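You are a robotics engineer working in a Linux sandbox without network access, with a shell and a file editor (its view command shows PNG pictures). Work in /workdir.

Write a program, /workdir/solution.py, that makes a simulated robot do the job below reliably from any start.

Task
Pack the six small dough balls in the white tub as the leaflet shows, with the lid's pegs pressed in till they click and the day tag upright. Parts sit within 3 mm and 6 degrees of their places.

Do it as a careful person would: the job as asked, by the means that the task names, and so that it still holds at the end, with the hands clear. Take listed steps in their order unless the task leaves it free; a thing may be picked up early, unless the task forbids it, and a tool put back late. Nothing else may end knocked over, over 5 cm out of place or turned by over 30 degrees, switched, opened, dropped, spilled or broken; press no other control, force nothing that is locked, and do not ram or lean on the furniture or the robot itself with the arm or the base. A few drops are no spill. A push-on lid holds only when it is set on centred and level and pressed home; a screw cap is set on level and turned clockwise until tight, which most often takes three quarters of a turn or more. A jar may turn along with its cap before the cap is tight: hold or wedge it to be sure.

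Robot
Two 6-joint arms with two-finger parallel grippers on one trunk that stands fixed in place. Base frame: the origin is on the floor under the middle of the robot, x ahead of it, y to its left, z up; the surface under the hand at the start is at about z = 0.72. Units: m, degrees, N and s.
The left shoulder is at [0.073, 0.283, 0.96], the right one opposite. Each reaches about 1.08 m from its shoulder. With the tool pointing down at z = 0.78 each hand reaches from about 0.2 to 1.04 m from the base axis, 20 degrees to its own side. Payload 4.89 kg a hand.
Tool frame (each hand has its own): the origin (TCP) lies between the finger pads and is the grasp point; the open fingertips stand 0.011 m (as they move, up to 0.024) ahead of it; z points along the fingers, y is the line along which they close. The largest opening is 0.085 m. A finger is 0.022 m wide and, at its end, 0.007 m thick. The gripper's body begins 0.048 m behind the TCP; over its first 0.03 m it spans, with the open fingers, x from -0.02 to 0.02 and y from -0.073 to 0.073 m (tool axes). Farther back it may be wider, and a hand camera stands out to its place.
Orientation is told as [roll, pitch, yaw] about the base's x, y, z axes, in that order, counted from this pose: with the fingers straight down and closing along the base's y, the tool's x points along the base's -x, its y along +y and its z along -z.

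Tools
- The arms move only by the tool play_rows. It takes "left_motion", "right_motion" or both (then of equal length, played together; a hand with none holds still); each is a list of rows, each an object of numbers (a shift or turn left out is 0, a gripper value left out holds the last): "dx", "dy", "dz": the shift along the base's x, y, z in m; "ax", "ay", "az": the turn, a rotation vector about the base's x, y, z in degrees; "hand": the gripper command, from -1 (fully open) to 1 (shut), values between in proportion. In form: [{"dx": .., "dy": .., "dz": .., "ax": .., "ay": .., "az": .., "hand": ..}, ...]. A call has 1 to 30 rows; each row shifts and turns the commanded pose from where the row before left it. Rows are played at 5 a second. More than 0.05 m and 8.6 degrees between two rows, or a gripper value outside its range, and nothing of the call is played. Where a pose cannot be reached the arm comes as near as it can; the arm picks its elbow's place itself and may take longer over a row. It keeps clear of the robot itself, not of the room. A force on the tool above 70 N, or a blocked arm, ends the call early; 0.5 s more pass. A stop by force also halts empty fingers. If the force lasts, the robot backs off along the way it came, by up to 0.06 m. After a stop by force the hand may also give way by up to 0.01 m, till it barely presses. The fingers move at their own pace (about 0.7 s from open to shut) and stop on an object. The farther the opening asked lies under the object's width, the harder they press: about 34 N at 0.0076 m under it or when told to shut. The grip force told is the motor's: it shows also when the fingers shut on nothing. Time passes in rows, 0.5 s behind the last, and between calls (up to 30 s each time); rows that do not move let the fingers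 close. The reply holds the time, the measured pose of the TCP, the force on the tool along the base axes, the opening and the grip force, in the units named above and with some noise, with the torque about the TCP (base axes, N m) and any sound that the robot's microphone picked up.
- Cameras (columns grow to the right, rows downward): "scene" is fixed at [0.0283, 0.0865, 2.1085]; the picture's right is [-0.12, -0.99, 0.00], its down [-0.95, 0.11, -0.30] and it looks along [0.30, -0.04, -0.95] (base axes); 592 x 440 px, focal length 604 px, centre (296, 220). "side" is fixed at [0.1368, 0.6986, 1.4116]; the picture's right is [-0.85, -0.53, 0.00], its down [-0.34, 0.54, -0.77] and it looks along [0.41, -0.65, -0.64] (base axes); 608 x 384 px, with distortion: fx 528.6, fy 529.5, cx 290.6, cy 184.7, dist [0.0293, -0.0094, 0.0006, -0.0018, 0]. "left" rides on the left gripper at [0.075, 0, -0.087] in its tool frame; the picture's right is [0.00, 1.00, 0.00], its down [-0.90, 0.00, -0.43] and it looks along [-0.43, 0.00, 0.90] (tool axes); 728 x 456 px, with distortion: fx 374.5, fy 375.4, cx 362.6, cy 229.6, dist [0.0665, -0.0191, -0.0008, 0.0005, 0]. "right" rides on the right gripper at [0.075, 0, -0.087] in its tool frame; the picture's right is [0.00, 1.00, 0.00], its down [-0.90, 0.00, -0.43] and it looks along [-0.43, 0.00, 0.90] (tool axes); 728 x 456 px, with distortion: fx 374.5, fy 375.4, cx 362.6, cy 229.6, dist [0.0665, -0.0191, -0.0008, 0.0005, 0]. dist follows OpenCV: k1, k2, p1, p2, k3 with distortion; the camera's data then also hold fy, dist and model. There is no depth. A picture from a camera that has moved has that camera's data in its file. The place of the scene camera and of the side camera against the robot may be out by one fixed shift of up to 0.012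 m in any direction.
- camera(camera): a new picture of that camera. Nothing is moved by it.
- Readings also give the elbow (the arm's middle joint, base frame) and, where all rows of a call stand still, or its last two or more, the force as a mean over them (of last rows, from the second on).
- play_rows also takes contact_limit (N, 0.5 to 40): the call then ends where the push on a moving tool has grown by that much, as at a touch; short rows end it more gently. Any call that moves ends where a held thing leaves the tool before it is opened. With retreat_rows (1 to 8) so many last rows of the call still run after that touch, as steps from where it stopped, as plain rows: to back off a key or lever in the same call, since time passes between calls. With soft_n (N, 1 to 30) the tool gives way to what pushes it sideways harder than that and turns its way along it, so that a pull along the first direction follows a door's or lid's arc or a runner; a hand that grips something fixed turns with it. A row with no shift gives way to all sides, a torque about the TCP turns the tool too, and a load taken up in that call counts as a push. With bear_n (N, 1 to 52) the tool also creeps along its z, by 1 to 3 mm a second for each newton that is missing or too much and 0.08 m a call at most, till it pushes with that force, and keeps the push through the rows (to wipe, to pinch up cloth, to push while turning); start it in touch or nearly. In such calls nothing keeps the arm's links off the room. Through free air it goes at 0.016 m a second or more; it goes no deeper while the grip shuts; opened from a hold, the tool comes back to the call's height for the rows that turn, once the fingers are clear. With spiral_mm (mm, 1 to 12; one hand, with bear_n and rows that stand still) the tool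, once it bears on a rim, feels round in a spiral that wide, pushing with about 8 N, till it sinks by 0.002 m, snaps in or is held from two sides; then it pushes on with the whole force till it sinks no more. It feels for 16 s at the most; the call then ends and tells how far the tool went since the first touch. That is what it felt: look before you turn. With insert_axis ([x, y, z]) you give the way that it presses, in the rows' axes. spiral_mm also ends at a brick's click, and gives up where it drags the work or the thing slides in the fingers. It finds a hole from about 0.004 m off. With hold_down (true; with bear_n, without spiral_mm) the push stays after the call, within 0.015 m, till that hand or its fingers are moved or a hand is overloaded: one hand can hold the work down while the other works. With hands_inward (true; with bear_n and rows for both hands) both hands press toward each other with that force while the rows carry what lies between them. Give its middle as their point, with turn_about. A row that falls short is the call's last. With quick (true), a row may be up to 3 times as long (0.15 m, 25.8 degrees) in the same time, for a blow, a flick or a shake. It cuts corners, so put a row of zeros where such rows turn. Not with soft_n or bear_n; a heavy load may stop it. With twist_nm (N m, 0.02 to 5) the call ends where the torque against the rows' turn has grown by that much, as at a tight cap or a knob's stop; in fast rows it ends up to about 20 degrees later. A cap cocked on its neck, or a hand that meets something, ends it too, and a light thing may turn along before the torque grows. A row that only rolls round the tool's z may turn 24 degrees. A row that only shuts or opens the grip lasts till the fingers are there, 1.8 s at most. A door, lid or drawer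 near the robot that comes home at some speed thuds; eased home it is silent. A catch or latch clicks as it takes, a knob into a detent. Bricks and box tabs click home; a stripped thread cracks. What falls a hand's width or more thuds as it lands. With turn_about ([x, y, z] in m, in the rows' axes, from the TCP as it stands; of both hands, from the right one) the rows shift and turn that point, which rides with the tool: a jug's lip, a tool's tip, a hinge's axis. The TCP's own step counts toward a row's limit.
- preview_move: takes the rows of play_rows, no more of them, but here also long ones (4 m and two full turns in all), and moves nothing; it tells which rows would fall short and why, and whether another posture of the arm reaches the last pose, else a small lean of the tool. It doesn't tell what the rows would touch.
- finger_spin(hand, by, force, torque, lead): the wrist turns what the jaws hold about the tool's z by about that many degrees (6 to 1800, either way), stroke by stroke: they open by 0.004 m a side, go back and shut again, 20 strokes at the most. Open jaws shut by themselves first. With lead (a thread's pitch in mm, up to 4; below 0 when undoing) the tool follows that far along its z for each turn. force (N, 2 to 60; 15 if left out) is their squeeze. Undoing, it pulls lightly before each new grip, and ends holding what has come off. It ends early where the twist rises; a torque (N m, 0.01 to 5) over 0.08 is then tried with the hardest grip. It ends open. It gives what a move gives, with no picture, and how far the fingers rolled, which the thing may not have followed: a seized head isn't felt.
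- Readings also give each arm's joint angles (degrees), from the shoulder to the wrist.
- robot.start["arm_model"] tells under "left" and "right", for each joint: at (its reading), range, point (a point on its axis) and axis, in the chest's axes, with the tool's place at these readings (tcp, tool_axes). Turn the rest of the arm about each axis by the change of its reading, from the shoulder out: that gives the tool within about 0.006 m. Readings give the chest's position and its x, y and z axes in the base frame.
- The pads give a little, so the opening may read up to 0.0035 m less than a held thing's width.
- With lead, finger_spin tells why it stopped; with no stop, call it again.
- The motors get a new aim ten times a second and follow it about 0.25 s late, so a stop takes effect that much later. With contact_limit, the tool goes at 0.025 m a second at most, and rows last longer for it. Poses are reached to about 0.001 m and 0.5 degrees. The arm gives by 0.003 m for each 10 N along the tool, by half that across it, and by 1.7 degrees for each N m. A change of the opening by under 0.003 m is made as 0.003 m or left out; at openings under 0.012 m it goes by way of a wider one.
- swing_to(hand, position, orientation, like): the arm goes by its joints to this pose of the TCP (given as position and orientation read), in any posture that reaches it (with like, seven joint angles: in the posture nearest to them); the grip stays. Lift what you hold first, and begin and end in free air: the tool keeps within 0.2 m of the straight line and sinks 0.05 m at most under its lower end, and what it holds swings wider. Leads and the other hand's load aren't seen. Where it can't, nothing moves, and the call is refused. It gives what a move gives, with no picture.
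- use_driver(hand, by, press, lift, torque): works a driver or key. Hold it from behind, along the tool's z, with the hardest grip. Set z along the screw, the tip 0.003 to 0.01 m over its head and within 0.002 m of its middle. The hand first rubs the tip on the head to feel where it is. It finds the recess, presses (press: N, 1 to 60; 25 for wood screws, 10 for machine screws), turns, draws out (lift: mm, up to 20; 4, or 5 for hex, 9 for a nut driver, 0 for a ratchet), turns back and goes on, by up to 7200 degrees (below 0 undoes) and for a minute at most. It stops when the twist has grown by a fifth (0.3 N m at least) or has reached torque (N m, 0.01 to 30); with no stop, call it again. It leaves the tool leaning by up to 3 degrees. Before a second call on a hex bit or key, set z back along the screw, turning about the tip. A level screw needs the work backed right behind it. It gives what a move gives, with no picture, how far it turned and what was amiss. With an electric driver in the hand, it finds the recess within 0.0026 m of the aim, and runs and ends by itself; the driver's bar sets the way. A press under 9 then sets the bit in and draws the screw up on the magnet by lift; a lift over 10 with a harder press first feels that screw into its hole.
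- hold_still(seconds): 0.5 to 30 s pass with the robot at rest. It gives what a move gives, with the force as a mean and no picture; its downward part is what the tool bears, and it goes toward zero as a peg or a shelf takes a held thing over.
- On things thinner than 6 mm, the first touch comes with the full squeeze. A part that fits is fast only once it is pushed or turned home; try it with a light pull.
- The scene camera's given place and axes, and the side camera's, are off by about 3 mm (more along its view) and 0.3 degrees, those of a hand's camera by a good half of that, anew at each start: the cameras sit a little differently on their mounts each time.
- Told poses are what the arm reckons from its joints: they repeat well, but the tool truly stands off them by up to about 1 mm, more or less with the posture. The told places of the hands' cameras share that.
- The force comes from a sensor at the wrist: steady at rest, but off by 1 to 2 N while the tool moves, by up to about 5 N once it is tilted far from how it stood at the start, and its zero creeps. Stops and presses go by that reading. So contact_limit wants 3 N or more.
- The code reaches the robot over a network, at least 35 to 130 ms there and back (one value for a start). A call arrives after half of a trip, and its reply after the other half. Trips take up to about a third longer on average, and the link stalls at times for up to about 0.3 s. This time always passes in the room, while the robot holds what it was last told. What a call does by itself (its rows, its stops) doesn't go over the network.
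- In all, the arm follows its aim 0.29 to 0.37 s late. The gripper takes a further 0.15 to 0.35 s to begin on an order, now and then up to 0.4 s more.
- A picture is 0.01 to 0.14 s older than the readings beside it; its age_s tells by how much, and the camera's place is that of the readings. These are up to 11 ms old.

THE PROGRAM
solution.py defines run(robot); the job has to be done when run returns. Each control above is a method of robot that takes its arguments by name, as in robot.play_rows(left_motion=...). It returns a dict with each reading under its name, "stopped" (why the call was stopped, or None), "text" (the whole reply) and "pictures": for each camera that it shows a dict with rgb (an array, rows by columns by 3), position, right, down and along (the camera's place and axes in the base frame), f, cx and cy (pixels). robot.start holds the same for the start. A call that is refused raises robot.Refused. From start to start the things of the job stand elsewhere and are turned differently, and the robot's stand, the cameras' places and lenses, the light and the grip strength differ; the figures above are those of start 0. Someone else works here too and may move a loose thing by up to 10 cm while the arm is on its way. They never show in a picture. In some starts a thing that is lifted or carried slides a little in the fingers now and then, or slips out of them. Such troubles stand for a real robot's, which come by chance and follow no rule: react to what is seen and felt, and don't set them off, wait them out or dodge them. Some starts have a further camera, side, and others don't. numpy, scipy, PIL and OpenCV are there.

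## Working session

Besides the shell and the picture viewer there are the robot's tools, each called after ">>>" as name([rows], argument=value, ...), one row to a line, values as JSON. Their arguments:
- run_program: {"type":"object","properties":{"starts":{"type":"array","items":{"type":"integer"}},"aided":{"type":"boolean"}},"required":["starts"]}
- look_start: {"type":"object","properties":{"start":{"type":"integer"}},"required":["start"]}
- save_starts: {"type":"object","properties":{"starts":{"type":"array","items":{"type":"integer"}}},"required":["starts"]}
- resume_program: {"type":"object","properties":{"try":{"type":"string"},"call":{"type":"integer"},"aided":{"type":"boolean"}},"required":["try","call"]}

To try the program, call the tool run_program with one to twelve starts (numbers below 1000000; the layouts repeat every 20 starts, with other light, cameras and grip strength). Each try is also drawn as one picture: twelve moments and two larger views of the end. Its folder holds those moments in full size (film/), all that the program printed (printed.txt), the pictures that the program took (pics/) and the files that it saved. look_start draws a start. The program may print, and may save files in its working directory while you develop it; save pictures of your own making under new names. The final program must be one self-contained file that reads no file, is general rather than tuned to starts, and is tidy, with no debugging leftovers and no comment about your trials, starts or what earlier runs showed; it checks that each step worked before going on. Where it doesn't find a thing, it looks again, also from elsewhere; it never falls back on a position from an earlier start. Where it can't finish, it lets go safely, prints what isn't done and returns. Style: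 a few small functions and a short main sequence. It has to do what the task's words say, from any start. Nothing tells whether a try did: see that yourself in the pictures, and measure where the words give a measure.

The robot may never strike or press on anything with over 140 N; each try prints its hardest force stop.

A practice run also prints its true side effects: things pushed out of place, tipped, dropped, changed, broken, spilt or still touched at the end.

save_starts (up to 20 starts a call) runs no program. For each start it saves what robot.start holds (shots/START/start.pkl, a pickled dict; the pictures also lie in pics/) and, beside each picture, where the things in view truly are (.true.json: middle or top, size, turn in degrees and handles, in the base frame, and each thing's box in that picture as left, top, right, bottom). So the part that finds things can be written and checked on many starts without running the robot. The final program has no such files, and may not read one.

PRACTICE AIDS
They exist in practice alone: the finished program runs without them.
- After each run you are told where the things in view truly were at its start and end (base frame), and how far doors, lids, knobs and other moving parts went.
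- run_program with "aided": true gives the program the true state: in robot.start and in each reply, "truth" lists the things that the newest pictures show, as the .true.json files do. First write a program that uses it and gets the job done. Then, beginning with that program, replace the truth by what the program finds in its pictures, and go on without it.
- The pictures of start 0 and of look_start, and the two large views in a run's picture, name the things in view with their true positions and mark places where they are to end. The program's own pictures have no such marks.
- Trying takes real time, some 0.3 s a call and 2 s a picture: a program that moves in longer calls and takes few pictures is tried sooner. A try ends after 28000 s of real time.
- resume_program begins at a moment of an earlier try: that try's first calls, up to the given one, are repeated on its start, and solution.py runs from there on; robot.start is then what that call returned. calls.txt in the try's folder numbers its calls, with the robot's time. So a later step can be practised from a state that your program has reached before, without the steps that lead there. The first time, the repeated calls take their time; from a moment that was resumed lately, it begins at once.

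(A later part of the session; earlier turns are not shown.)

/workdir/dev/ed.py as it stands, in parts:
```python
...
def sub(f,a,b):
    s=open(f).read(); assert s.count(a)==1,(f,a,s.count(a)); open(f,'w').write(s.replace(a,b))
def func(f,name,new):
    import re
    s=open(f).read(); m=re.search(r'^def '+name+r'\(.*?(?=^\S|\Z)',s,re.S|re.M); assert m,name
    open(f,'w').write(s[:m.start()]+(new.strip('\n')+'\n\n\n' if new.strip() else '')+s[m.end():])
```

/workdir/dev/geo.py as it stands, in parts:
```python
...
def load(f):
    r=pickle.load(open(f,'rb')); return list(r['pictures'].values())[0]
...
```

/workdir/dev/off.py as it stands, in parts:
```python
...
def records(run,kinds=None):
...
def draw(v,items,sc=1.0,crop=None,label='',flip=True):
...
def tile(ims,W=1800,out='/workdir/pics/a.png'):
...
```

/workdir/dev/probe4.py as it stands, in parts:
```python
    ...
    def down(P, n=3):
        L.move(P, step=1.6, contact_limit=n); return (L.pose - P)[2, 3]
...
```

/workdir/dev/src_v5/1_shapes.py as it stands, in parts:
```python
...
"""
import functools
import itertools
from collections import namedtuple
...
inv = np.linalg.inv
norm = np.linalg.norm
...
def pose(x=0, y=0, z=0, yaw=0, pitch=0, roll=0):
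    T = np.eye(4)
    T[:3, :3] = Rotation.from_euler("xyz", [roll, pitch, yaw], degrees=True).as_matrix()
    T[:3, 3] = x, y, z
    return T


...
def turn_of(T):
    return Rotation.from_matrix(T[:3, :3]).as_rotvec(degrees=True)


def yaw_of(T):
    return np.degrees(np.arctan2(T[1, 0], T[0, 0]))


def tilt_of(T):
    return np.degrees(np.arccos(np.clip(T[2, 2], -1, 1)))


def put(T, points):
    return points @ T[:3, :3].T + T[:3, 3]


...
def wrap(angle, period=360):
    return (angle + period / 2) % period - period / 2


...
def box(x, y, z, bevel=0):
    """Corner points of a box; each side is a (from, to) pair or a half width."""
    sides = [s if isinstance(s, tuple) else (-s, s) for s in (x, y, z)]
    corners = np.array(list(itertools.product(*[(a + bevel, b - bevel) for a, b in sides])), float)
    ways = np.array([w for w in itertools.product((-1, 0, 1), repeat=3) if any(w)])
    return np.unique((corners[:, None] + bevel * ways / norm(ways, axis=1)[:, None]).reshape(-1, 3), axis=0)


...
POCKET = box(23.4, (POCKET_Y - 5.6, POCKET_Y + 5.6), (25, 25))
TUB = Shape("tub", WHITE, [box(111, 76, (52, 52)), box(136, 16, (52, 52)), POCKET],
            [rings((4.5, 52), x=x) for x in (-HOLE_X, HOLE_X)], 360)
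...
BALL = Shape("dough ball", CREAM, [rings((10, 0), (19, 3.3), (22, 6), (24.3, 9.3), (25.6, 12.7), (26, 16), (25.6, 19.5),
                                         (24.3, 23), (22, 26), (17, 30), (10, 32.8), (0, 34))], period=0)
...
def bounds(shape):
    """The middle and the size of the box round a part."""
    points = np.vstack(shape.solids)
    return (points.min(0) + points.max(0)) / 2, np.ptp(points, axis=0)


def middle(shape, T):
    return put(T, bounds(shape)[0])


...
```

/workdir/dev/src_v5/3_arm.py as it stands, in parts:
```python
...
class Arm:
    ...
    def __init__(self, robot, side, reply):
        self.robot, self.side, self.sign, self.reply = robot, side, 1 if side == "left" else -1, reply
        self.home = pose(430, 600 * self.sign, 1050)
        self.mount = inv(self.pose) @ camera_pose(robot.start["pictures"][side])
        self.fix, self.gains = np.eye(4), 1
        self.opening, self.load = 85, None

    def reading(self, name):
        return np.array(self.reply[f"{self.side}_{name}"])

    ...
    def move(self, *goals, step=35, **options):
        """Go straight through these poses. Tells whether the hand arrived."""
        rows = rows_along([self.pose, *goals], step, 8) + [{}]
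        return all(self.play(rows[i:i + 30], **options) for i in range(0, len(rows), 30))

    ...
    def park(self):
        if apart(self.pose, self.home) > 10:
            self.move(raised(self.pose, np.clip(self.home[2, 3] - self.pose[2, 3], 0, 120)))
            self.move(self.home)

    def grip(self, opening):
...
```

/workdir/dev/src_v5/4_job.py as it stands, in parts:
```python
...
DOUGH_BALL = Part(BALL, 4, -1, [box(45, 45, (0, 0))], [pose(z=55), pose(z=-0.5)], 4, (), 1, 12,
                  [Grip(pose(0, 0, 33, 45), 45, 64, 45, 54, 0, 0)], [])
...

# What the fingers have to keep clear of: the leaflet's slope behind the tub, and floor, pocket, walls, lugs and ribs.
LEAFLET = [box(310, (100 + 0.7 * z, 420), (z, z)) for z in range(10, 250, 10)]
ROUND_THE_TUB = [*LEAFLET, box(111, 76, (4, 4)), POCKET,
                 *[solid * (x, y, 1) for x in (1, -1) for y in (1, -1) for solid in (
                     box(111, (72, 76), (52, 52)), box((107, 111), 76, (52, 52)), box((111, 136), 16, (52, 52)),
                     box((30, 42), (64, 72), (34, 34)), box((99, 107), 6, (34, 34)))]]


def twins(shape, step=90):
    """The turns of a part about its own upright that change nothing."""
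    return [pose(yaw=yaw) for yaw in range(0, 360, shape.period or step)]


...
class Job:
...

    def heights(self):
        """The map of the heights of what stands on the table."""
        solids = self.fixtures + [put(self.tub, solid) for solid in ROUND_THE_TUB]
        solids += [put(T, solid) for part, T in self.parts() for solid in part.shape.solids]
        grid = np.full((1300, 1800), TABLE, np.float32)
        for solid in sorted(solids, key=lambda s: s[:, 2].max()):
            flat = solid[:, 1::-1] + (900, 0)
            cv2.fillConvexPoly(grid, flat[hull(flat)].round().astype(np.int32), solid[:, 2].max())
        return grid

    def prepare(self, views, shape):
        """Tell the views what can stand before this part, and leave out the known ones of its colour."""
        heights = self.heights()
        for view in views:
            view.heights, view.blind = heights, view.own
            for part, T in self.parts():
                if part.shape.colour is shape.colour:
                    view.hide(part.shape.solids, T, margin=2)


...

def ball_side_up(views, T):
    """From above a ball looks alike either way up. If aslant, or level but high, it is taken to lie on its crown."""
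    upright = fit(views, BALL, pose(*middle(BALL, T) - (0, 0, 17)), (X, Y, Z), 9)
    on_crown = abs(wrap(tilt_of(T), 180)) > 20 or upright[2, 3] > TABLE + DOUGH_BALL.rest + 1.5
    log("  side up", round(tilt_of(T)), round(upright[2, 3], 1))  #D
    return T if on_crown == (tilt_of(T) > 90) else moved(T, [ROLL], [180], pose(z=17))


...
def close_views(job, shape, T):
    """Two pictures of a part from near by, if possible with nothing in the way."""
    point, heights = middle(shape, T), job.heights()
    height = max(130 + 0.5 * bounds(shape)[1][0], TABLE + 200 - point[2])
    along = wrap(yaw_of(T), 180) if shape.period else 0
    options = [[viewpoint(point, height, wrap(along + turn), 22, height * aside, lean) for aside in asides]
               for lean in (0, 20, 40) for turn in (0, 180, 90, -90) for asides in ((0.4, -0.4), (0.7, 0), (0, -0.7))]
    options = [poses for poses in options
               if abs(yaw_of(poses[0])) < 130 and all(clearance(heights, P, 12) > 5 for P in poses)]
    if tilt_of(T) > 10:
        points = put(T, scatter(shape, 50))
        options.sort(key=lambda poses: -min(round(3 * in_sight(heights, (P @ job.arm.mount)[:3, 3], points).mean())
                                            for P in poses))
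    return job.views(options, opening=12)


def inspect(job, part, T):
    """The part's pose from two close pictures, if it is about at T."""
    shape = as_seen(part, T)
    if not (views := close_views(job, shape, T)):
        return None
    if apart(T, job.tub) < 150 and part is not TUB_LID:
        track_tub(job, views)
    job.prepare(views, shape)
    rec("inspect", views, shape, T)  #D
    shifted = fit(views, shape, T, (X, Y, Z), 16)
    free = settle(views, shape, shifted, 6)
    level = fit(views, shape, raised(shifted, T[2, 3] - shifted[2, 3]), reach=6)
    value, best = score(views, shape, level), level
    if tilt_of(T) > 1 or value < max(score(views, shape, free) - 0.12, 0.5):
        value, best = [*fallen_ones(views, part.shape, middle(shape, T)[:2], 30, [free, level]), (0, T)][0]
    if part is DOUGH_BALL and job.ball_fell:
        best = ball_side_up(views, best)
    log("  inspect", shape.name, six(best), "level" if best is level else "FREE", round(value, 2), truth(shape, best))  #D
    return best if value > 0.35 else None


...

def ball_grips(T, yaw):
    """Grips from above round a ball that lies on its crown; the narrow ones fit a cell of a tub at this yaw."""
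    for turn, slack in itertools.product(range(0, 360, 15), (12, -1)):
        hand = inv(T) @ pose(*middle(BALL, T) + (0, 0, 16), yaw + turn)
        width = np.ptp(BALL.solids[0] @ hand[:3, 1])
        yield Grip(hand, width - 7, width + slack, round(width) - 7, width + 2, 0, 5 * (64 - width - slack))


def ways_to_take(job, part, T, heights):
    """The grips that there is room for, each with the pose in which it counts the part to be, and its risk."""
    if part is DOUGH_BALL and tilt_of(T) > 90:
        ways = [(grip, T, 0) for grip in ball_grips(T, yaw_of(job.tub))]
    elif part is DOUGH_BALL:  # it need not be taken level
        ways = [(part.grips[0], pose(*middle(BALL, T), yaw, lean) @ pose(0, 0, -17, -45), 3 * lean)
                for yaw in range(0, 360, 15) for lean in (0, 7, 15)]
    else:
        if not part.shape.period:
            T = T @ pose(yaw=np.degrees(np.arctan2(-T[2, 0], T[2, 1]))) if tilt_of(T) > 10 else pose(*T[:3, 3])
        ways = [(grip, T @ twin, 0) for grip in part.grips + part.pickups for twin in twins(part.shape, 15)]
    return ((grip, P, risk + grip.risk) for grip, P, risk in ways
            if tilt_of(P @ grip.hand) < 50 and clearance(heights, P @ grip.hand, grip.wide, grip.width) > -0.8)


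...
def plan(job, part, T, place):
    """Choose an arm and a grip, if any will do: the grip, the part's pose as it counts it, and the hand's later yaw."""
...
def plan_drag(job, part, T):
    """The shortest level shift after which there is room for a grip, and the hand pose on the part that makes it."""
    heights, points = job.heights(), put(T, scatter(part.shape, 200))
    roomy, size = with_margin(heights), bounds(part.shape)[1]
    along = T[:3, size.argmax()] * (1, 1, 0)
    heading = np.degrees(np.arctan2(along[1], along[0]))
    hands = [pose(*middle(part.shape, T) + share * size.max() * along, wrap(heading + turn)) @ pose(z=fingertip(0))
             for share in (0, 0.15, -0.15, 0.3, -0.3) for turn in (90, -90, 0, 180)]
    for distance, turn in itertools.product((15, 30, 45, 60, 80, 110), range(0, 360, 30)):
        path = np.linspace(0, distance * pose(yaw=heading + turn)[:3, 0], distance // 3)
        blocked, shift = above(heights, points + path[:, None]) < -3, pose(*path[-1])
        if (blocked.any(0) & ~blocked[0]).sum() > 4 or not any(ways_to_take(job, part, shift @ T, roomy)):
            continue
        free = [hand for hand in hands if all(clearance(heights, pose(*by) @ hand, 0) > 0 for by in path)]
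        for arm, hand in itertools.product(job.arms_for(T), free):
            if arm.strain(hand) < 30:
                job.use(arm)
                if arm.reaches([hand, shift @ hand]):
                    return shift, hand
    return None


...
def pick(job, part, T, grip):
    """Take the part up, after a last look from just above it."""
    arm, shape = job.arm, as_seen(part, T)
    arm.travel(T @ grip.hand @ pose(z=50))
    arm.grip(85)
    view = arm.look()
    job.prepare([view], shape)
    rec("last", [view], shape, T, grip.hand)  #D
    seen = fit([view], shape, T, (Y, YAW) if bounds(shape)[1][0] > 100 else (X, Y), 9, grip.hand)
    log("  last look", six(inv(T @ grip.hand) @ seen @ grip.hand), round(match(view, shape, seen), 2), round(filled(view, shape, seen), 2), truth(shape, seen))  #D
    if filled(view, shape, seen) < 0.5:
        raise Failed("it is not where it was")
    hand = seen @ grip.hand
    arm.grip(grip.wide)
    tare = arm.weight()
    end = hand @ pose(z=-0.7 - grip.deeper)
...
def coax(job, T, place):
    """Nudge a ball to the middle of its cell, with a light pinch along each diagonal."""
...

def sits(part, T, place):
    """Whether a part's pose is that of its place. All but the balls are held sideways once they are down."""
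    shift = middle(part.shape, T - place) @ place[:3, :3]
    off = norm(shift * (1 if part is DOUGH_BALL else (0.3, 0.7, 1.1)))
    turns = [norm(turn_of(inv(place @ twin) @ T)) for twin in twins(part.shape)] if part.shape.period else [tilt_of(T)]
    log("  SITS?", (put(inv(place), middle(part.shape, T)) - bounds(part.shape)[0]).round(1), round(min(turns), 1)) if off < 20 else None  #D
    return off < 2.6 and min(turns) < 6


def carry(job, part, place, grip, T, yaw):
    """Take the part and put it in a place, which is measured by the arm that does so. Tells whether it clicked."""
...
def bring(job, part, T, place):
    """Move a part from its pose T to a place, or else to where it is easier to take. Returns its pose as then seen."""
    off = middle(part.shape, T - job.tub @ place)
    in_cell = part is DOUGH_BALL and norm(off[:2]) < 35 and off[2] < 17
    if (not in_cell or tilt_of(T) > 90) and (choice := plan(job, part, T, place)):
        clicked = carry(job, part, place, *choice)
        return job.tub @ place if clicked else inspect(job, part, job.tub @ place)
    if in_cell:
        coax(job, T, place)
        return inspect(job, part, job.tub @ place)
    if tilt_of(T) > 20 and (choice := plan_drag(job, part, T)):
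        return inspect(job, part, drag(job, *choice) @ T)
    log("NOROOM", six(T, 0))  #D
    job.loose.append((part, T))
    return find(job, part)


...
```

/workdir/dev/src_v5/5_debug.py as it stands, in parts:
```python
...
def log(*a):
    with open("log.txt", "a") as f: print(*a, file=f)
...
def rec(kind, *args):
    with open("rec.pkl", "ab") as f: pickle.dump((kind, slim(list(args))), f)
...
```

```bash
cd /workdir && cat src/2_vision.py; cat dev/ed.py
```

```text
# ---------------------------------------------------------------- seeing

def hull(flat):
    return cv2.convexHull(flat.astype(np.float32), returnPoints=False).ravel()


def camera_pose(picture):
    T = np.eye(4)
    T[:3, :3] = Rotation.from_matrix(np.c_[picture["right"], picture["down"], picture["along"]]).as_matrix()
    T[:3, 3] = np.array(picture["position"]) * 1000
    return T


class View:
    """A picture and its camera. fix corrects the camera's told pose, gains its colour cast.

    blind marks the pixels that are left out, own those of them that the camera's own hand covers.
    """

    def __init__(self, picture, fix=np.eye(4), gains=1):
        self.rgb = np.minimum(np.array(picture["rgb"], float, order="C") * gains, 255).round().astype(np.uint8)
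        self.told = camera_pose(picture)
        self.T = self.told @ fix
        self.f = np.array([picture["f"], picture.get("fy", picture["f"])])
        self.centre = np.array([picture["cx"], picture["cy"]]) - 0.5
        self.dist = picture.get("dist", np.zeros(5))
        self.blind = self.own = np.zeros(self.rgb.shape[:2], np.uint8)
        self.hsv = cv2.cvtColor(cv2.GaussianBlur(self.rgb, (0, 0), 0.7), cv2.COLOR_RGB2HSV).astype(int)
        self.images = {}
        self.heights = None

    def flat(self, points, T=None):
        """Where points would show without the lens, at unit focal length."""
        T = self.T if T is None else T
        local = (points - T[:3, 3]) @ T[:3, :3]
        return local[..., :2] / np.maximum(local[..., 2:], 1)

    def project(self, points, T=None):
        x, y = np.moveaxis(self.flat(points, T), -1, 0)
        k1, k2, p1, p2 = self.dist[:4]
        r2 = np.minimum(x * x + y * y, 2)
        gain = 1 + k1 * r2 + k2 * r2 * r2
        return np.stack([x * gain + 2 * p1 * x * y + p2 * (r2 + 2 * x * x),
                         y * gain + 2 * p2 * x * y + p1 * (r2 + 2 * y * y)], -1) * self.f + self.centre

    def hide(self, solids, T, margin=4):
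        """Leave out the pixels that these solids cover."""
        mask = np.zeros_like(self.blind)
        for solid in solids:
            points = put(T, solid)
            points = points[hull(self.flat(points))]
            rim = np.linspace(points, np.roll(points, -1, 0), 8, axis=1).reshape(-1, 3)
            cv2.fillPoly(mask, [self.project(rim).round().astype(np.int32)], 1)
        self.blind = self.blind | cv2.dilate(mask, np.ones((2 * margin + 1,) * 2, np.uint8))

    def at(self, image, pixels):
        index = np.clip(pixels.round(), 0, np.array(image.shape[1::-1]) - 1).astype(int)
        return image[index[..., 1], index[..., 0]]

    def shows(self, pixels):
        inside = ((pixels > 3) & (pixels < np.array(self.blind.shape[::-1]) - 4)).all(-1)
        return inside & (self.at(self.blind, pixels) == 0)

    def sees(self, points):
        """Which points are in the picture and not behind anything that is known to stand on the table."""
        seen = self.shows(self.project(points))
        return seen if self.heights is None else seen & in_sight(self.heights, self.T[:3, 3], points)

    def mix(self, colour):
        """A picture in which the colour is bright and edges keep their true places."""
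        return self.rgb.astype(np.float32) @ np.float32(colour.weights)

    def mask(self, colour):
        """Which pixels have the colour, in light or shade."""
        hue, saturation, value = np.moveaxis(self.hsv, -1, 0)
        least = colour.saturation[0] * np.minimum((262 - value) / 25 if colour.pale else 1, 1)
        return ((abs(wrap(hue - colour.hue[0], 180)) <= colour.hue[1]) & (value > 35)
                & (saturation >= least) & (saturation <= colour.saturation[1]))

    def image(self, colour, fine=False):
        """The mix (fine) or the mask (from 0 to 1), smoothed."""
        if (colour, fine) not in self.images:
            image = self.mix(colour) if fine else self.mask(colour).astype(np.float32)
            self.images[colour, fine] = cv2.GaussianBlur(image, (0, 0), 0.7)
        return self.images[colour, fine]

    def coloured(self, colour, pixels):
        return self.at(self.image(colour), pixels) > 0.5

    def lined(self, colour, points, ways):
        """Which points of an outline have the colour on their inner side."""
        depths = np.array([1.5, 3, 5, 10, 16, 24][:6 if colour.pale else 3])
        return self.coloured(colour, self.project(points) - depths[:, None, None] * ways).any(0)


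def outline(view, shape, T):
    """Points along the part's outline (own frame), their outward ways in the picture, and which show."""
    points, ways, bodies = [], [], []
    for number, solid in enumerate([*shape.solids, *shape.holes]):
        flat = view.flat(put(T, solid)) * view.f
        corners = hull(flat)
        solid, flat = solid[corners], flat[corners]
        side = np.roll(flat, -1, 0) - flat
        length = np.maximum(norm(side, axis=1), 1e-6)
        way = np.c_[side[:, 1], -side[:, 0]] / length[:, None]
        ends = np.cumsum(length)
        steps = np.linspace(0, ends[-1], int(np.clip(ends[-1] / 2.5, 16, 600)), endpoint=False)
        i = np.searchsorted(ends, steps, side="right")
        share = ((ends[i] - steps) / length[i])[:, None]
        points.append(solid[i] * share + np.roll(solid, -1, 0)[i] * (1 - share))
        ways.append(way[i] if number < len(shape.solids) else -way[i])
        if number < len(shape.solids):
            bodies.append((way, (way * flat).sum(1)))
    outer = sum(len(p) for p in points[:len(bodies)])
    points, ways = np.vstack(points), np.vstack(ways)
    beside = view.flat(put(T, points)) * view.f + 1.5 * ways
    keep = ~np.any([(beside @ way.T < offset).all(1) for way, offset in bodies], axis=0)
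    keep[outer:] = True
    keep &= points[:, 2] > shape.sunk
    return points[keep], ways[keep], view.sees(put(T, points[keep]))


Edges = namedtuple("Edges", "points ways pixels weight offset")


def edges(view, shape, T, reach, fine):
    """The picture's edges within reach (pixels) of the part's outline; where there is none, the weight is 0."""
    points, ways, shown = outline(view, shape, T)
    points, ways = points[shown], ways[shown]
    pixels = view.project(put(T, points))
    steps = np.arange(-reach - 1.5, reach + 1.6, 0.5)
    lines = pixels[:, None] + steps[:, None] * ways[:, None]
    profile = map_coordinates(view.image(shape.colour, fine), [lines[..., 1], lines[..., 0]], order=1, mode="nearest")
    drop, steps = (profile[:, :-4] - profile[:, 4:]) * view.shows(lines)[:, 2:-2], steps[2:-2]
    k = np.clip((drop * (1 - 0.4 * (steps / reach) ** 2)).argmax(1), 1, len(steps) - 2)
    before, peak, after = (drop[np.arange(len(k)), k + d] for d in (-1, 0, 1))
    offset = steps[k] + np.clip(0.25 * (before - after) / np.minimum(before - 2 * peak + after, -1e-3), -0.5, 0.5)
    weight = np.minimum(peak / (0.1 * view.at(view.hsv, pixels)[:, 2] + 2 if fine else 0.6), 1)
    weight *= (weight > 0.3) & (peak >= np.maximum(before, after)) & (np.minimum(before, after) > 0)
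    return Edges(points, ways, pixels + offset[:, None] * ways, weight, offset)


def misfit(view, found, T, camera=None):
    return found.weight * ((view.project(put(T, found.points), camera) - found.pixels) * found.ways).sum(1)


def moved(T, free, by, frame=np.eye(4)):
    """T shifted and turned in the free directions of a frame that is given in T's own."""
    change = np.zeros(6)
    change[list(free)] = by
    return T @ frame @ pose(*change) @ inv(frame)


def fit(views, shape, T, free=None, reach=10, frame=np.eye(4)):
    """Lay the part's outline on the edges in the pictures."""
    free = free or ((X, Y, YAW) if shape.period else (X, Y))
    for r in [r for r in (24, 16, 12, 9, 6, 4, 2.5, 2) if r <= reach]:
        found = [edges(view, shape, T, r, r < 3 or shape.colour.pale) for view in views]

        def residuals(by):
            trial = moved(T, free, by, frame)
            return np.concatenate([misfit(v, f, trial) for v, f in zip(views, found)] + [0.1 * by] * 50)

        best = least_squares(residuals, np.zeros(len(free)), loss="cauchy", f_scale=r / 3, max_nfev=20)
        T = moved(T, free, best.x, frame)
    return T


def match(view, shape, T):
    """From 0 to 1: how well the outline lies on edges with the part's colour inside, on its worst side."""
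    centre, sides = put(T, shape.solids[0].mean(0)), []
    slack = 1.2 + 0.6 * view.f[0] / norm(centre - view.T[:3, 3])
    found = [edges(view, shape, T, np.ceil(slack + 1), fine) for fine in (True, shape.colour is WHITE)]
    points, ways = found[0][:2]
    good = np.max([f.weight * (abs(f.offset) < slack) for f in found], 0) * view.lined(shape.colour, put(T, points), ways)
    glare = view.at(view.rgb, found[0].pixels - 3 * ways).min(1) > 235
    good = np.maximum(good, 0.45 * glare * shape.colour.pale)
    for axis in np.delete(T[:3, :3].T, abs(T[2, :3]).argmax(), 0):
        way = view.project(centre + axis) - view.project(centre)
        facing = [np.maximum(ways @ w / norm(w), 0) ** 4 for w in (way, -way)]
        sides += [share @ good / share.sum() for share in facing if share.sum() > 1.5] or [0]
    return float(min(sides) + np.mean(sides)) / 2 if outline(view, shape, T)[2].mean() > 0.25 else 0.0


def score(views, shape, T):
    """The match in the two pictures that show the part best."""
    return np.mean(sorted(match(view, shape, T) for view in views)[-2:])


def filled(view, shape, T):
    """The share of the part's outline that has its colour inside."""
    points, ways, shown = outline(view, shape, T)
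    return (view.lined(shape.colour, put(T, points[shown]), ways[shown]).sum() + 1) / (shown.sum() + 1)


def likely_places(view, shape, rest, count):
    """Poses, turned and shifted from the pose rest, where the part's plan stands out in the picture."""
    cell, places = 2.0, []
    solids = [put(rest, s) for s in shape.solids]
    level = solids[0][:, 2].mean()
    grid = np.stack(np.meshgrid(np.arange(130, 960, cell), np.arange(-600, 600, cell), [level], indexing="ij"), -1)[:, :, 0]
    pixels = view.project(grid).astype(np.float32)
    if shape.colour is WHITE:
        image = np.log(view.image(WHITE, fine=True) + 20)
        image = np.tanh(6 * (image - cv2.GaussianBlur(image, (0, 0), 3)))
    else:
        image = view.image(shape.colour)
    image = cv2.remap(image * (1 - view.blind), pixels[..., 0], pixels[..., 1], cv2.INTER_LINEAR)
    radius = max(norm(s[:, :2], axis=1).max() for s in solids)
    half = int(radius / cell) + 8
    round_ = not shape.period and rest[2, 2] > 0.9
    best, yaws = np.full(image.shape, -1.0), np.zeros(image.shape)
    for yaw in [0] if round_ else np.arange(-180, 0 if shape.period else 180, min(15, 300 / radius)):
        plan = np.zeros((2 * half + 1,) * 2, np.uint8)
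        for solid in solids:
            flat = put(pose(yaw=yaw), solid)[:, 1::-1] / cell + half
            cv2.fillConvexPoly(plan, (flat[hull(flat)] * 16).astype(np.int32), 1, shift=4)
        band = np.ones((5, 5), np.uint8)
        inner = plan - cv2.erode(plan, band)
        outer = cv2.dilate(plan, band, iterations=1 if shape.colour is WHITE else 3) - plan
        score = cv2.filter2D(image, -1, inner / inner.sum() - outer / outer.sum())
        yaws[score > best], best = yaw, np.maximum(score, best)
    while len(places) < count and best.max() > 0.2:
        i, j = np.unravel_index(best.argmax(), best.shape)
        places.append(pose(*grid[i, j, :2], 0, yaws[i, j]) @ rest)
        best[norm(grid - grid[i, j], axis=-1) < 22] = 0
    return places


def likely_poses(views, shape, spot, reach, count):
    """Poses within reach of a spot, lying any way, in which the part covers its colour in all the pictures."""
    random = np.random.default_rng(0)
    centre, size = bounds(shape)
    body, images = 0.94 * (scatter(shape, 30) - centre), []
    for view in views:
        mask = view.mask(shape.colour).astype(np.uint8)
        broad = np.ones((int(1.5 * np.median(size) * view.f[0] / (view.T[2, 3] - TABLE - 50)),) * 2, np.uint8)
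        other = view.blind | cv2.dilate(cv2.erode(mask, broad), broad, iterations=2) & mask
        images.append(cv2.GaussianBlur((2.0 * mask - 1) * (1 - other), (0, 0), 1))

    def colour_at(points):
        pixels = [view.project(points) for view in views]
        return np.array([view.at(image, p) * view.shows(p) for view, image, p in zip(views, images, pixels)])

    def worth(trials, spread):
        turns = Rotation.from_euler("ZYX", trials[:, 3:], degrees=True).as_matrix()
        points = trials[:, None, :3] + body @ turns.transpose(0, 2, 1)
        rays = np.array([((view.T[:3, 3] - trials[:, :3])[:, None] @ turns)[:, 0] for view in views])
        area = abs(rays) @ (size.min() / size) * 300 ** 2 / norm(rays, axis=-1) ** 3
        cover = colour_at(points).mean(-1)
        return (cover * (spread + area * (cover > 0))).mean(0) - 0.1 * np.maximum(TABLE - points[..., 2].min(1), 0)

    space = random.uniform((-reach, -reach, 0), (reach, reach, 90), (200000, 3)) + (*spot, TABLE)
    seen = colour_at(space)
    space = space[(seen.min(0) > -0.3) & (seen.sum(0) > 1.2) & (above(views[0].heights, space) > -5)]
    if not len(space):
        return []
    trials = np.c_[random.choice(space, 8000), random.uniform((-90, -30, -180), (90, 30, 180), (8000, 3))]
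    for spread in np.geomspace(1, 0.1, 14):
        trials = trials[np.argsort(-worth(trials, spread))]
        niches = np.c_[trials[:, :2] // 20, trials[:, 5] // 90]
        best = trials[np.sort(np.unique(niches, axis=0, return_index=True)[1])[:int(count + 60 * spread)]]
        scale = spread * np.r_[[size.max() / 20 + 3] * 3, 6, 6, 25] * random.random((30, len(best), 1))
        trials = np.vstack([best, *(best + scale * random.normal(size=scale.shape))])
    return [pose(*b) @ pose(*-centre) for b in best[:count]]


def right_way_up(views, shape, T):
    """The pose, turned in the part's plane so that its marks lie where its colour is seen to be lacking."""
    if shape.marks is None:
        return T

    def lacking(P):
        marks = put(P, shape.marks)
        return sum((view.sees(marks) & ~view.coloured(shape.colour, view.project(marks))).sum() for view in views)

    centre, size = bounds(shape)
    turns = range(0, 360, 90 if size[0] < size[2] else 180)
    return max((moved(T, [PITCH], [by], pose(*centre)) for by in turns), key=lacking)


def calibrate(views, shape, T):
    """The hand camera's true seat (as a fix) and the part's pose, from views from several sides."""
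    fix = np.eye(4)
    poses = [fit([view], shape, T, reach=16) for view in views]
    for _ in range(2):
        found = [edges(view, shape, P, 2.5, True) for view, P in zip(views, poses)]

        def residuals(by):
            fix, P = pose(*by[:6]), moved(T, (X, Y, YAW), by[6:])
            return np.concatenate([misfit(v, f, P, v.told @ fix) for v, f in zip(views, found)]
                                  + [by[:6] * (0.05, 0.05, 0.05, 0.5, 0.5, 0.5)] * 20)

        best = least_squares(residuals, np.zeros(9), loss="soft_l1", f_scale=0.4).x
        fix, T = pose(*best[:6]), moved(T, (X, Y, YAW), best[6:])
        for view in views:
            view.T = view.told @ fix
        poses = [T] * len(views)
    return fix, T


def white_gains(views, T):
    """The gains that make the inside of the tub white."""
    floor = put(T, np.array(list(itertools.product(range(-100, 101, 5), range(-65, 66, 5), [4]))))
    colours = np.vstack([v.at(v.rgb, pixels[v.shows(pixels)]) for v in views for pixels in [v.project(floor)]])
    colours = colours[(colours.max(1) <= max(245, colours.max(1).min())) & (colours.min(1) > 0)]
    white = np.median(colours / colours.mean(1, keepdims=True), 0)
    return white.max() / white


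S,V,A,J,D=['/workdir/src/'+n for n in('1_shapes.py','2_vision.py','3_arm.py','4_job.py','5_debug.py')]
def sub(f,a,b):
    s=open(f).read(); assert s.count(a)==1,(f,a,s.count(a)); open(f,'w').write(s.replace(a,b))
def func(f,name,new):
    import re
    s=open(f).read(); m=re.search(r'^def '+name+r'\(.*?(?=^\S|\Z)',s,re.S|re.M); assert m,name
    open(f,'w').write(s[:m.start()]+(new.strip('\n')+'\n\n\n' if new.strip() else '')+s[m.end():])
```

```bash
cd /workdir && cat > dev/e1.py <<'EOF'
exec(open('dev/ed.py').read())
func(J,'ball_side_up','')
func(J,'ball_grips','')
sub(J,'''    if part is DOUGH_BALL and job.ball_fell:
        best = ball_side_up(views, best)
''','')
sub(J,'''    if part is DOUGH_BALL and tilt_of(T) > 90:
        ways = [(grip, T, 0) for grip in ball_grips(T, yaw_of(job.tub))]
    elif part is DOUGH_BALL:  # it need not be taken level
''','''    if part is DOUGH_BALL:  # it need not be taken level
''')
sub(J,'''    if (not in_cell or tilt_of(T) > 90) and (choice := plan(job, part, T, place)):
        clicked = carry(job, part, place, *choice)
        return job.tub @ place if clicked else inspect(job, part, job.tub @ place)
    if in_cell:
        coax(job, T, place)
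        return inspect(job, part, job.tub @ place)
    if tilt_of(T) > 20 and (choice := plan_drag(job, part, T)):
''','''    if in_cell:
        coax(job, T, place)
        return inspect(job, part, job.tub @ place)
    if choice := plan(job, part, T, place):
        clicked = carry(job, part, place, *choice)
        return job.tub @ place if clicked else inspect(job, part, job.tub @ place)
    if (tilt_of(T) > 20 or part is DOUGH_BALL) and (choice := plan_drag(job, part, T)):
''')
EOF
python dev/e1.py; sed -n '/^def with_margin/,/^def plan_drag/p' src/4_job.py; python - <<'EOF'
exec(open('/workdir/dev/off.py').read())
import itertools
ims=[]
for kind,a in records('024_start18',['inspect']):
    views,shape,T=a[:3]
    if shape is BALL and T[0,3]>760:
        ims+= [draw(v,[(shape,T)],1.0) for v in views]; break
ims.append(cv2.imread('/workdir/runs/024_start18/pics/000_side.png') if os.path.exists('/workdir/runs/024_start18/pics/000_side.png') else cv2.imread('/workdir/runs/024_start18/pics/000_scene.png'))
tile(ims,1500)
EOF
```

```text
def with_margin(heights):
    return cv2.dilate(heights, np.ones((9, 9), np.uint8))


def plan(job, part, T, place):
    """Choose an arm and a grip, if any will do: the grip, the part's pose as it counts it, and the hand's later yaw."""
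    heights = job.heights()
    roomy, ways = with_margin(heights), list(ways_to_take(job, part, T, heights))
    for arm in job.arms_for(T) if ways else ():
        job.use(arm)
        options = []
        for grip, P, risk in ways:
            hand = P @ grip.hand
            strain, seat = seat_for(job, part, place, grip, heights) if is_final(part, grip) else (100, None)
            strain += arm.strain(hand) + risk + 30 * (clearance(roomy, hand, grip.wide, grip.width) < -0.8)
            if strain < 500:
                options.append((strain, grip, P, seat))
        log("  options", arm.side, len(options), *[f"{o[0]:.0f}{six(o[1].hand, 0)}" for o in sorted(options, key=lambda o: o[0])[:2]])  #D
        for _, grip, P, seat in sorted(options, key=lambda option: option[0])[:40]:
            then = [job.tub @ seat @ grip.hand] if is_final(part, grip) else [
                hand for _, hand, _ in handovers(job, part, inv(grip.hand), grip, arm)[:1]]
            if then and arm.reaches([P @ grip.hand @ pose(z=50), P @ grip.hand, *then]):
                return grip, P, yaw_of(then[0])
    return None


def plan_drag(job, part, T):
```

View /workdir/pics/a.png

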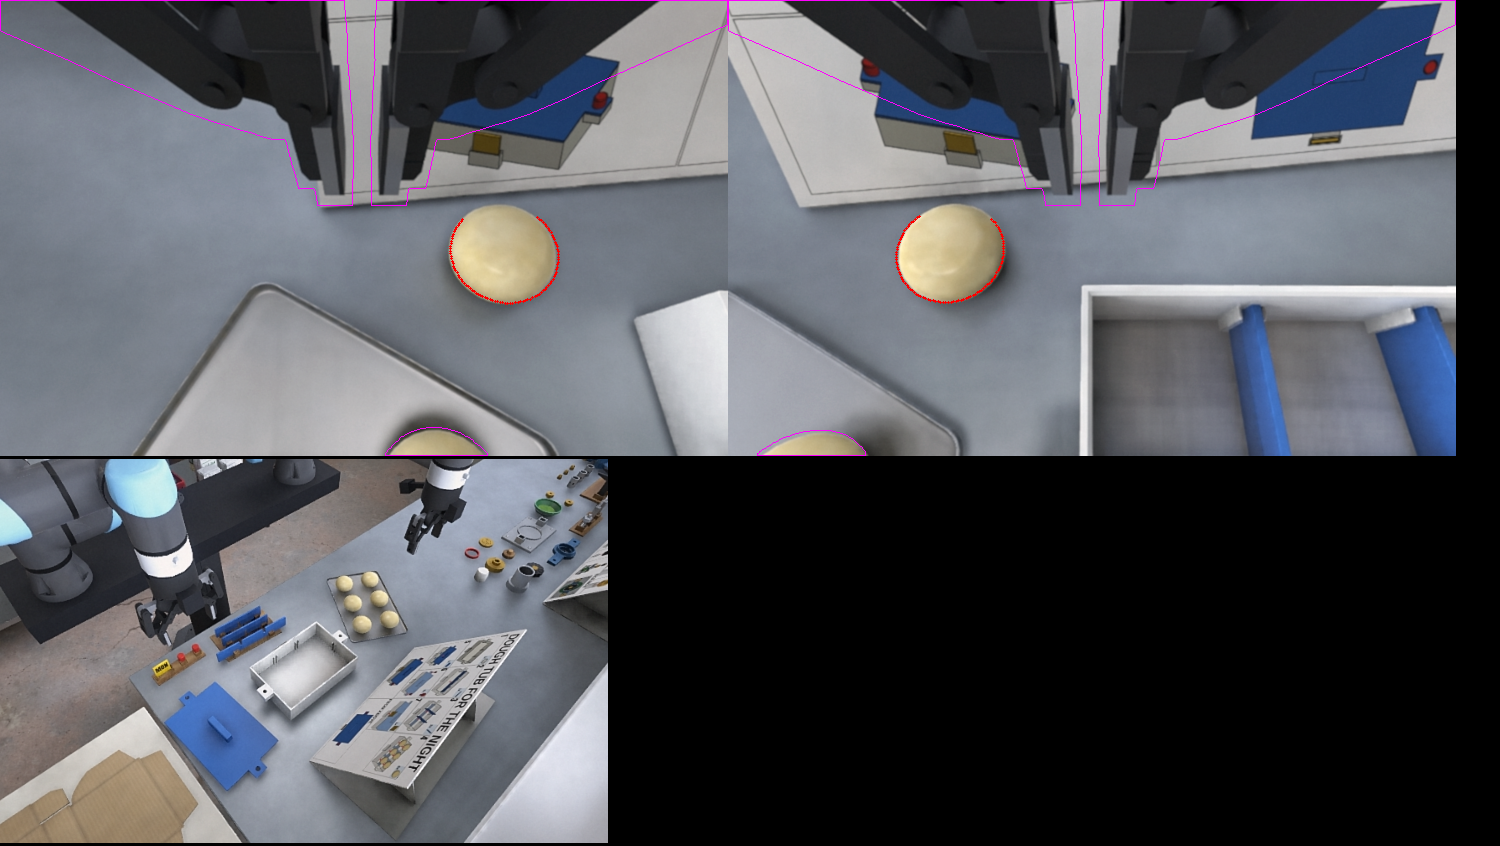

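```bash
cd /workdir && cat > dev/e2.py <<'EOF'
exec(open('dev/ed.py').read())
sub(J,'''# What the fingers have to keep clear of: the leaflet's slope behind the tub, and floor, pocket, walls, lugs and ribs.
LEAFLET = [box(310, (100 + 0.7 * z, 420), (z, z)) for z in range(10, 250, 10)]
ROUND_THE_TUB = [*LEAFLET, box(111, 76, (4, 4)), POCKET,
                 *[solid * (x, y, 1) for x in (1, -1) for y in (1, -1) for solid in (
                     box(111, (72, 76), (52, 52)), box((107, 111), 76, (52, 52)), box((111, 136), 16, (52, 52)),
                     box((30, 42), (64, 72), (34, 34)), box((99, 107), 6, (34, 34)))]]
''','''# What the fingers have to keep clear of: the tub's floor, pocket, walls, lugs and ribs, and the leaflet behind it.
TUB_WALLS = [box(111, 76, (4, 4)), POCKET,
             *[solid * (x, y, 1) for x in (1, -1) for y in (1, -1) for solid in (
                 box(111, (72, 76), (52, 52)), box((107, 111), 76, (52, 52)), box((111, 136), 16, (52, 52)),
                 box((30, 42), (64, 72), (34, 34)), box((99, 107), 6, (34, 34)))]]
LEAFLET_FOOT, LEAFLET_LEAN = 100, 0.7
LEAFLET = [box(310, (LEAFLET_FOOT + LEAFLET_LEAN * z, 420), (z, z)) for z in range(10, 250, 10)]
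''')
sub(J,'''    def heights(self):
        """The map of the heights of what stands on the table."""
        solids = self.fixtures + [put(self.tub, solid) for solid in ROUND_THE_TUB]
''','''    def heights(self, shape=TUB, T=None):
        """The map of the heights of what stands on the table. The leaflet stands behind a part that is seen at T."""
        points = put(pose() if T is None else inv(self.tub) @ T, np.vstack(shape.solids))
        back = max((points @ (0, 1, -LEAFLET_LEAN)).max() - LEAFLET_FOOT, 0)
        solids = self.fixtures + [put(self.tub, solid) for solid in TUB_WALLS + [s + (0, back, 0) for s in LEAFLET]]
''')
sub(J,"point, heights = middle(shape, T), job.heights()","point, heights = middle(shape, T), job.heights(shape, T)")
sub(J,'''    heights = job.heights()
    roomy, ways''','''    heights = job.heights(part.shape, T)
    roomy, ways''')
sub(J,"heights, points = job.heights(), put(T, scatter","heights, points = job.heights(part.shape, T), put(T, scatter")
sub(J,'''    def prepare(self, views, shape):
        """Tell the views what can stand before this part, and leave out the known ones of its colour."""
        heights = self.heights()
''','''    def prepare(self, views, shape, near=None):
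        """Tell the views what can stand before this part, and leave out the known ones of its colour."""
        heights = self.heights(shape, near)
''')
sub(J,'''    job.prepare(views, shape)
    rec("inspect"''','''    job.prepare(views, shape, T)
    rec("inspect"''')
sub(J,'''    job.prepare([view], shape)
    rec("last"''','''    job.prepare([view], shape, T)
    rec("last"''')
func(J,'sits','''
def sits(part, T, place):
    """Whether a part's pose is that of its place. All but the balls are held sideways once they are down."""
    shift = middle(part.shape, T - place) @ place[:3, :3]
    off = norm(shift * ((1, 1, 0.4) if part is DOUGH_BALL else (0.3, 0.7, 1.1)))
    turn = min(norm(turn_of(inv(place @ twin) @ T)) for twin in twins(part.shape))
    log("  SITS?", (put(inv(place), middle(part.shape, T)) - bounds(part.shape)[0]).round(1), round(turn if part.shape.period else tilt_of(T), 1)) if off < 20 else None  #D
    return off < 2.6 and (turn if part.shape.period else abs(wrap(tilt_of(T), 180))) < 6
''')
sub(A,'''            self.move(self.home)
''','''            if not self.move(self.home):
                with contextlib.suppress(self.robot.Refused):
                    self.reply.update(self.robot.swing_to(hand=self.side, position=(self.home[:3, 3] / 1000).tolist(),
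                                                          orientation=[0, 0, 0], like=self.posture))
''')
sub(A,'''        self.fix, self.gains = np.eye(4), 1
''','''        self.posture = self.reading("joint angles").tolist()
        self.fix, self.gains = np.eye(4), 1
''')
sub(S,"import functools\n","import contextlib\nimport functools\n")
EOF
python dev/e2.py; grep -n "heights(" src/4_job.py; python - <<'EOF'
import pickle,glob
f=glob.glob('/workdir/shots/*/start.pkl')[0]; d=pickle.load(open(f,'rb')); print([k for k in d])
EOF
./build.sh
```

```text
141:    def heights(self, shape=TUB, T=None):
155:        heights = self.heights(shape, near)
291:    point, heights = middle(shape, T), job.heights(shape, T)
354:    taker, ways, heights = job.arms[giver is job.arms[0]], [], job.heights()
404:    heights = job.heights(part.shape, T)
426:    heights, points = job.heights(part.shape, T), put(T, scatter(part.shape, 200))
567:    _, seat = seat_for(job, part, place, grip, job.heights())
['stopped', 'text', 'clock', 'left_position', 'left_orientation', 'left_force', 'left_moment', 'left_finger_gap', 'left_grip_force', 'left_joint angles', 'left_elbow', 'right_position', 'right_orientation', 'right_force', 'right_moment', 'right_finger_gap', 'right_grip_force', 'right_joint angles', 'right_elbow', 'chest position', 'chest axes', 'pictures', 'arm_model']
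1443 solution.py
```

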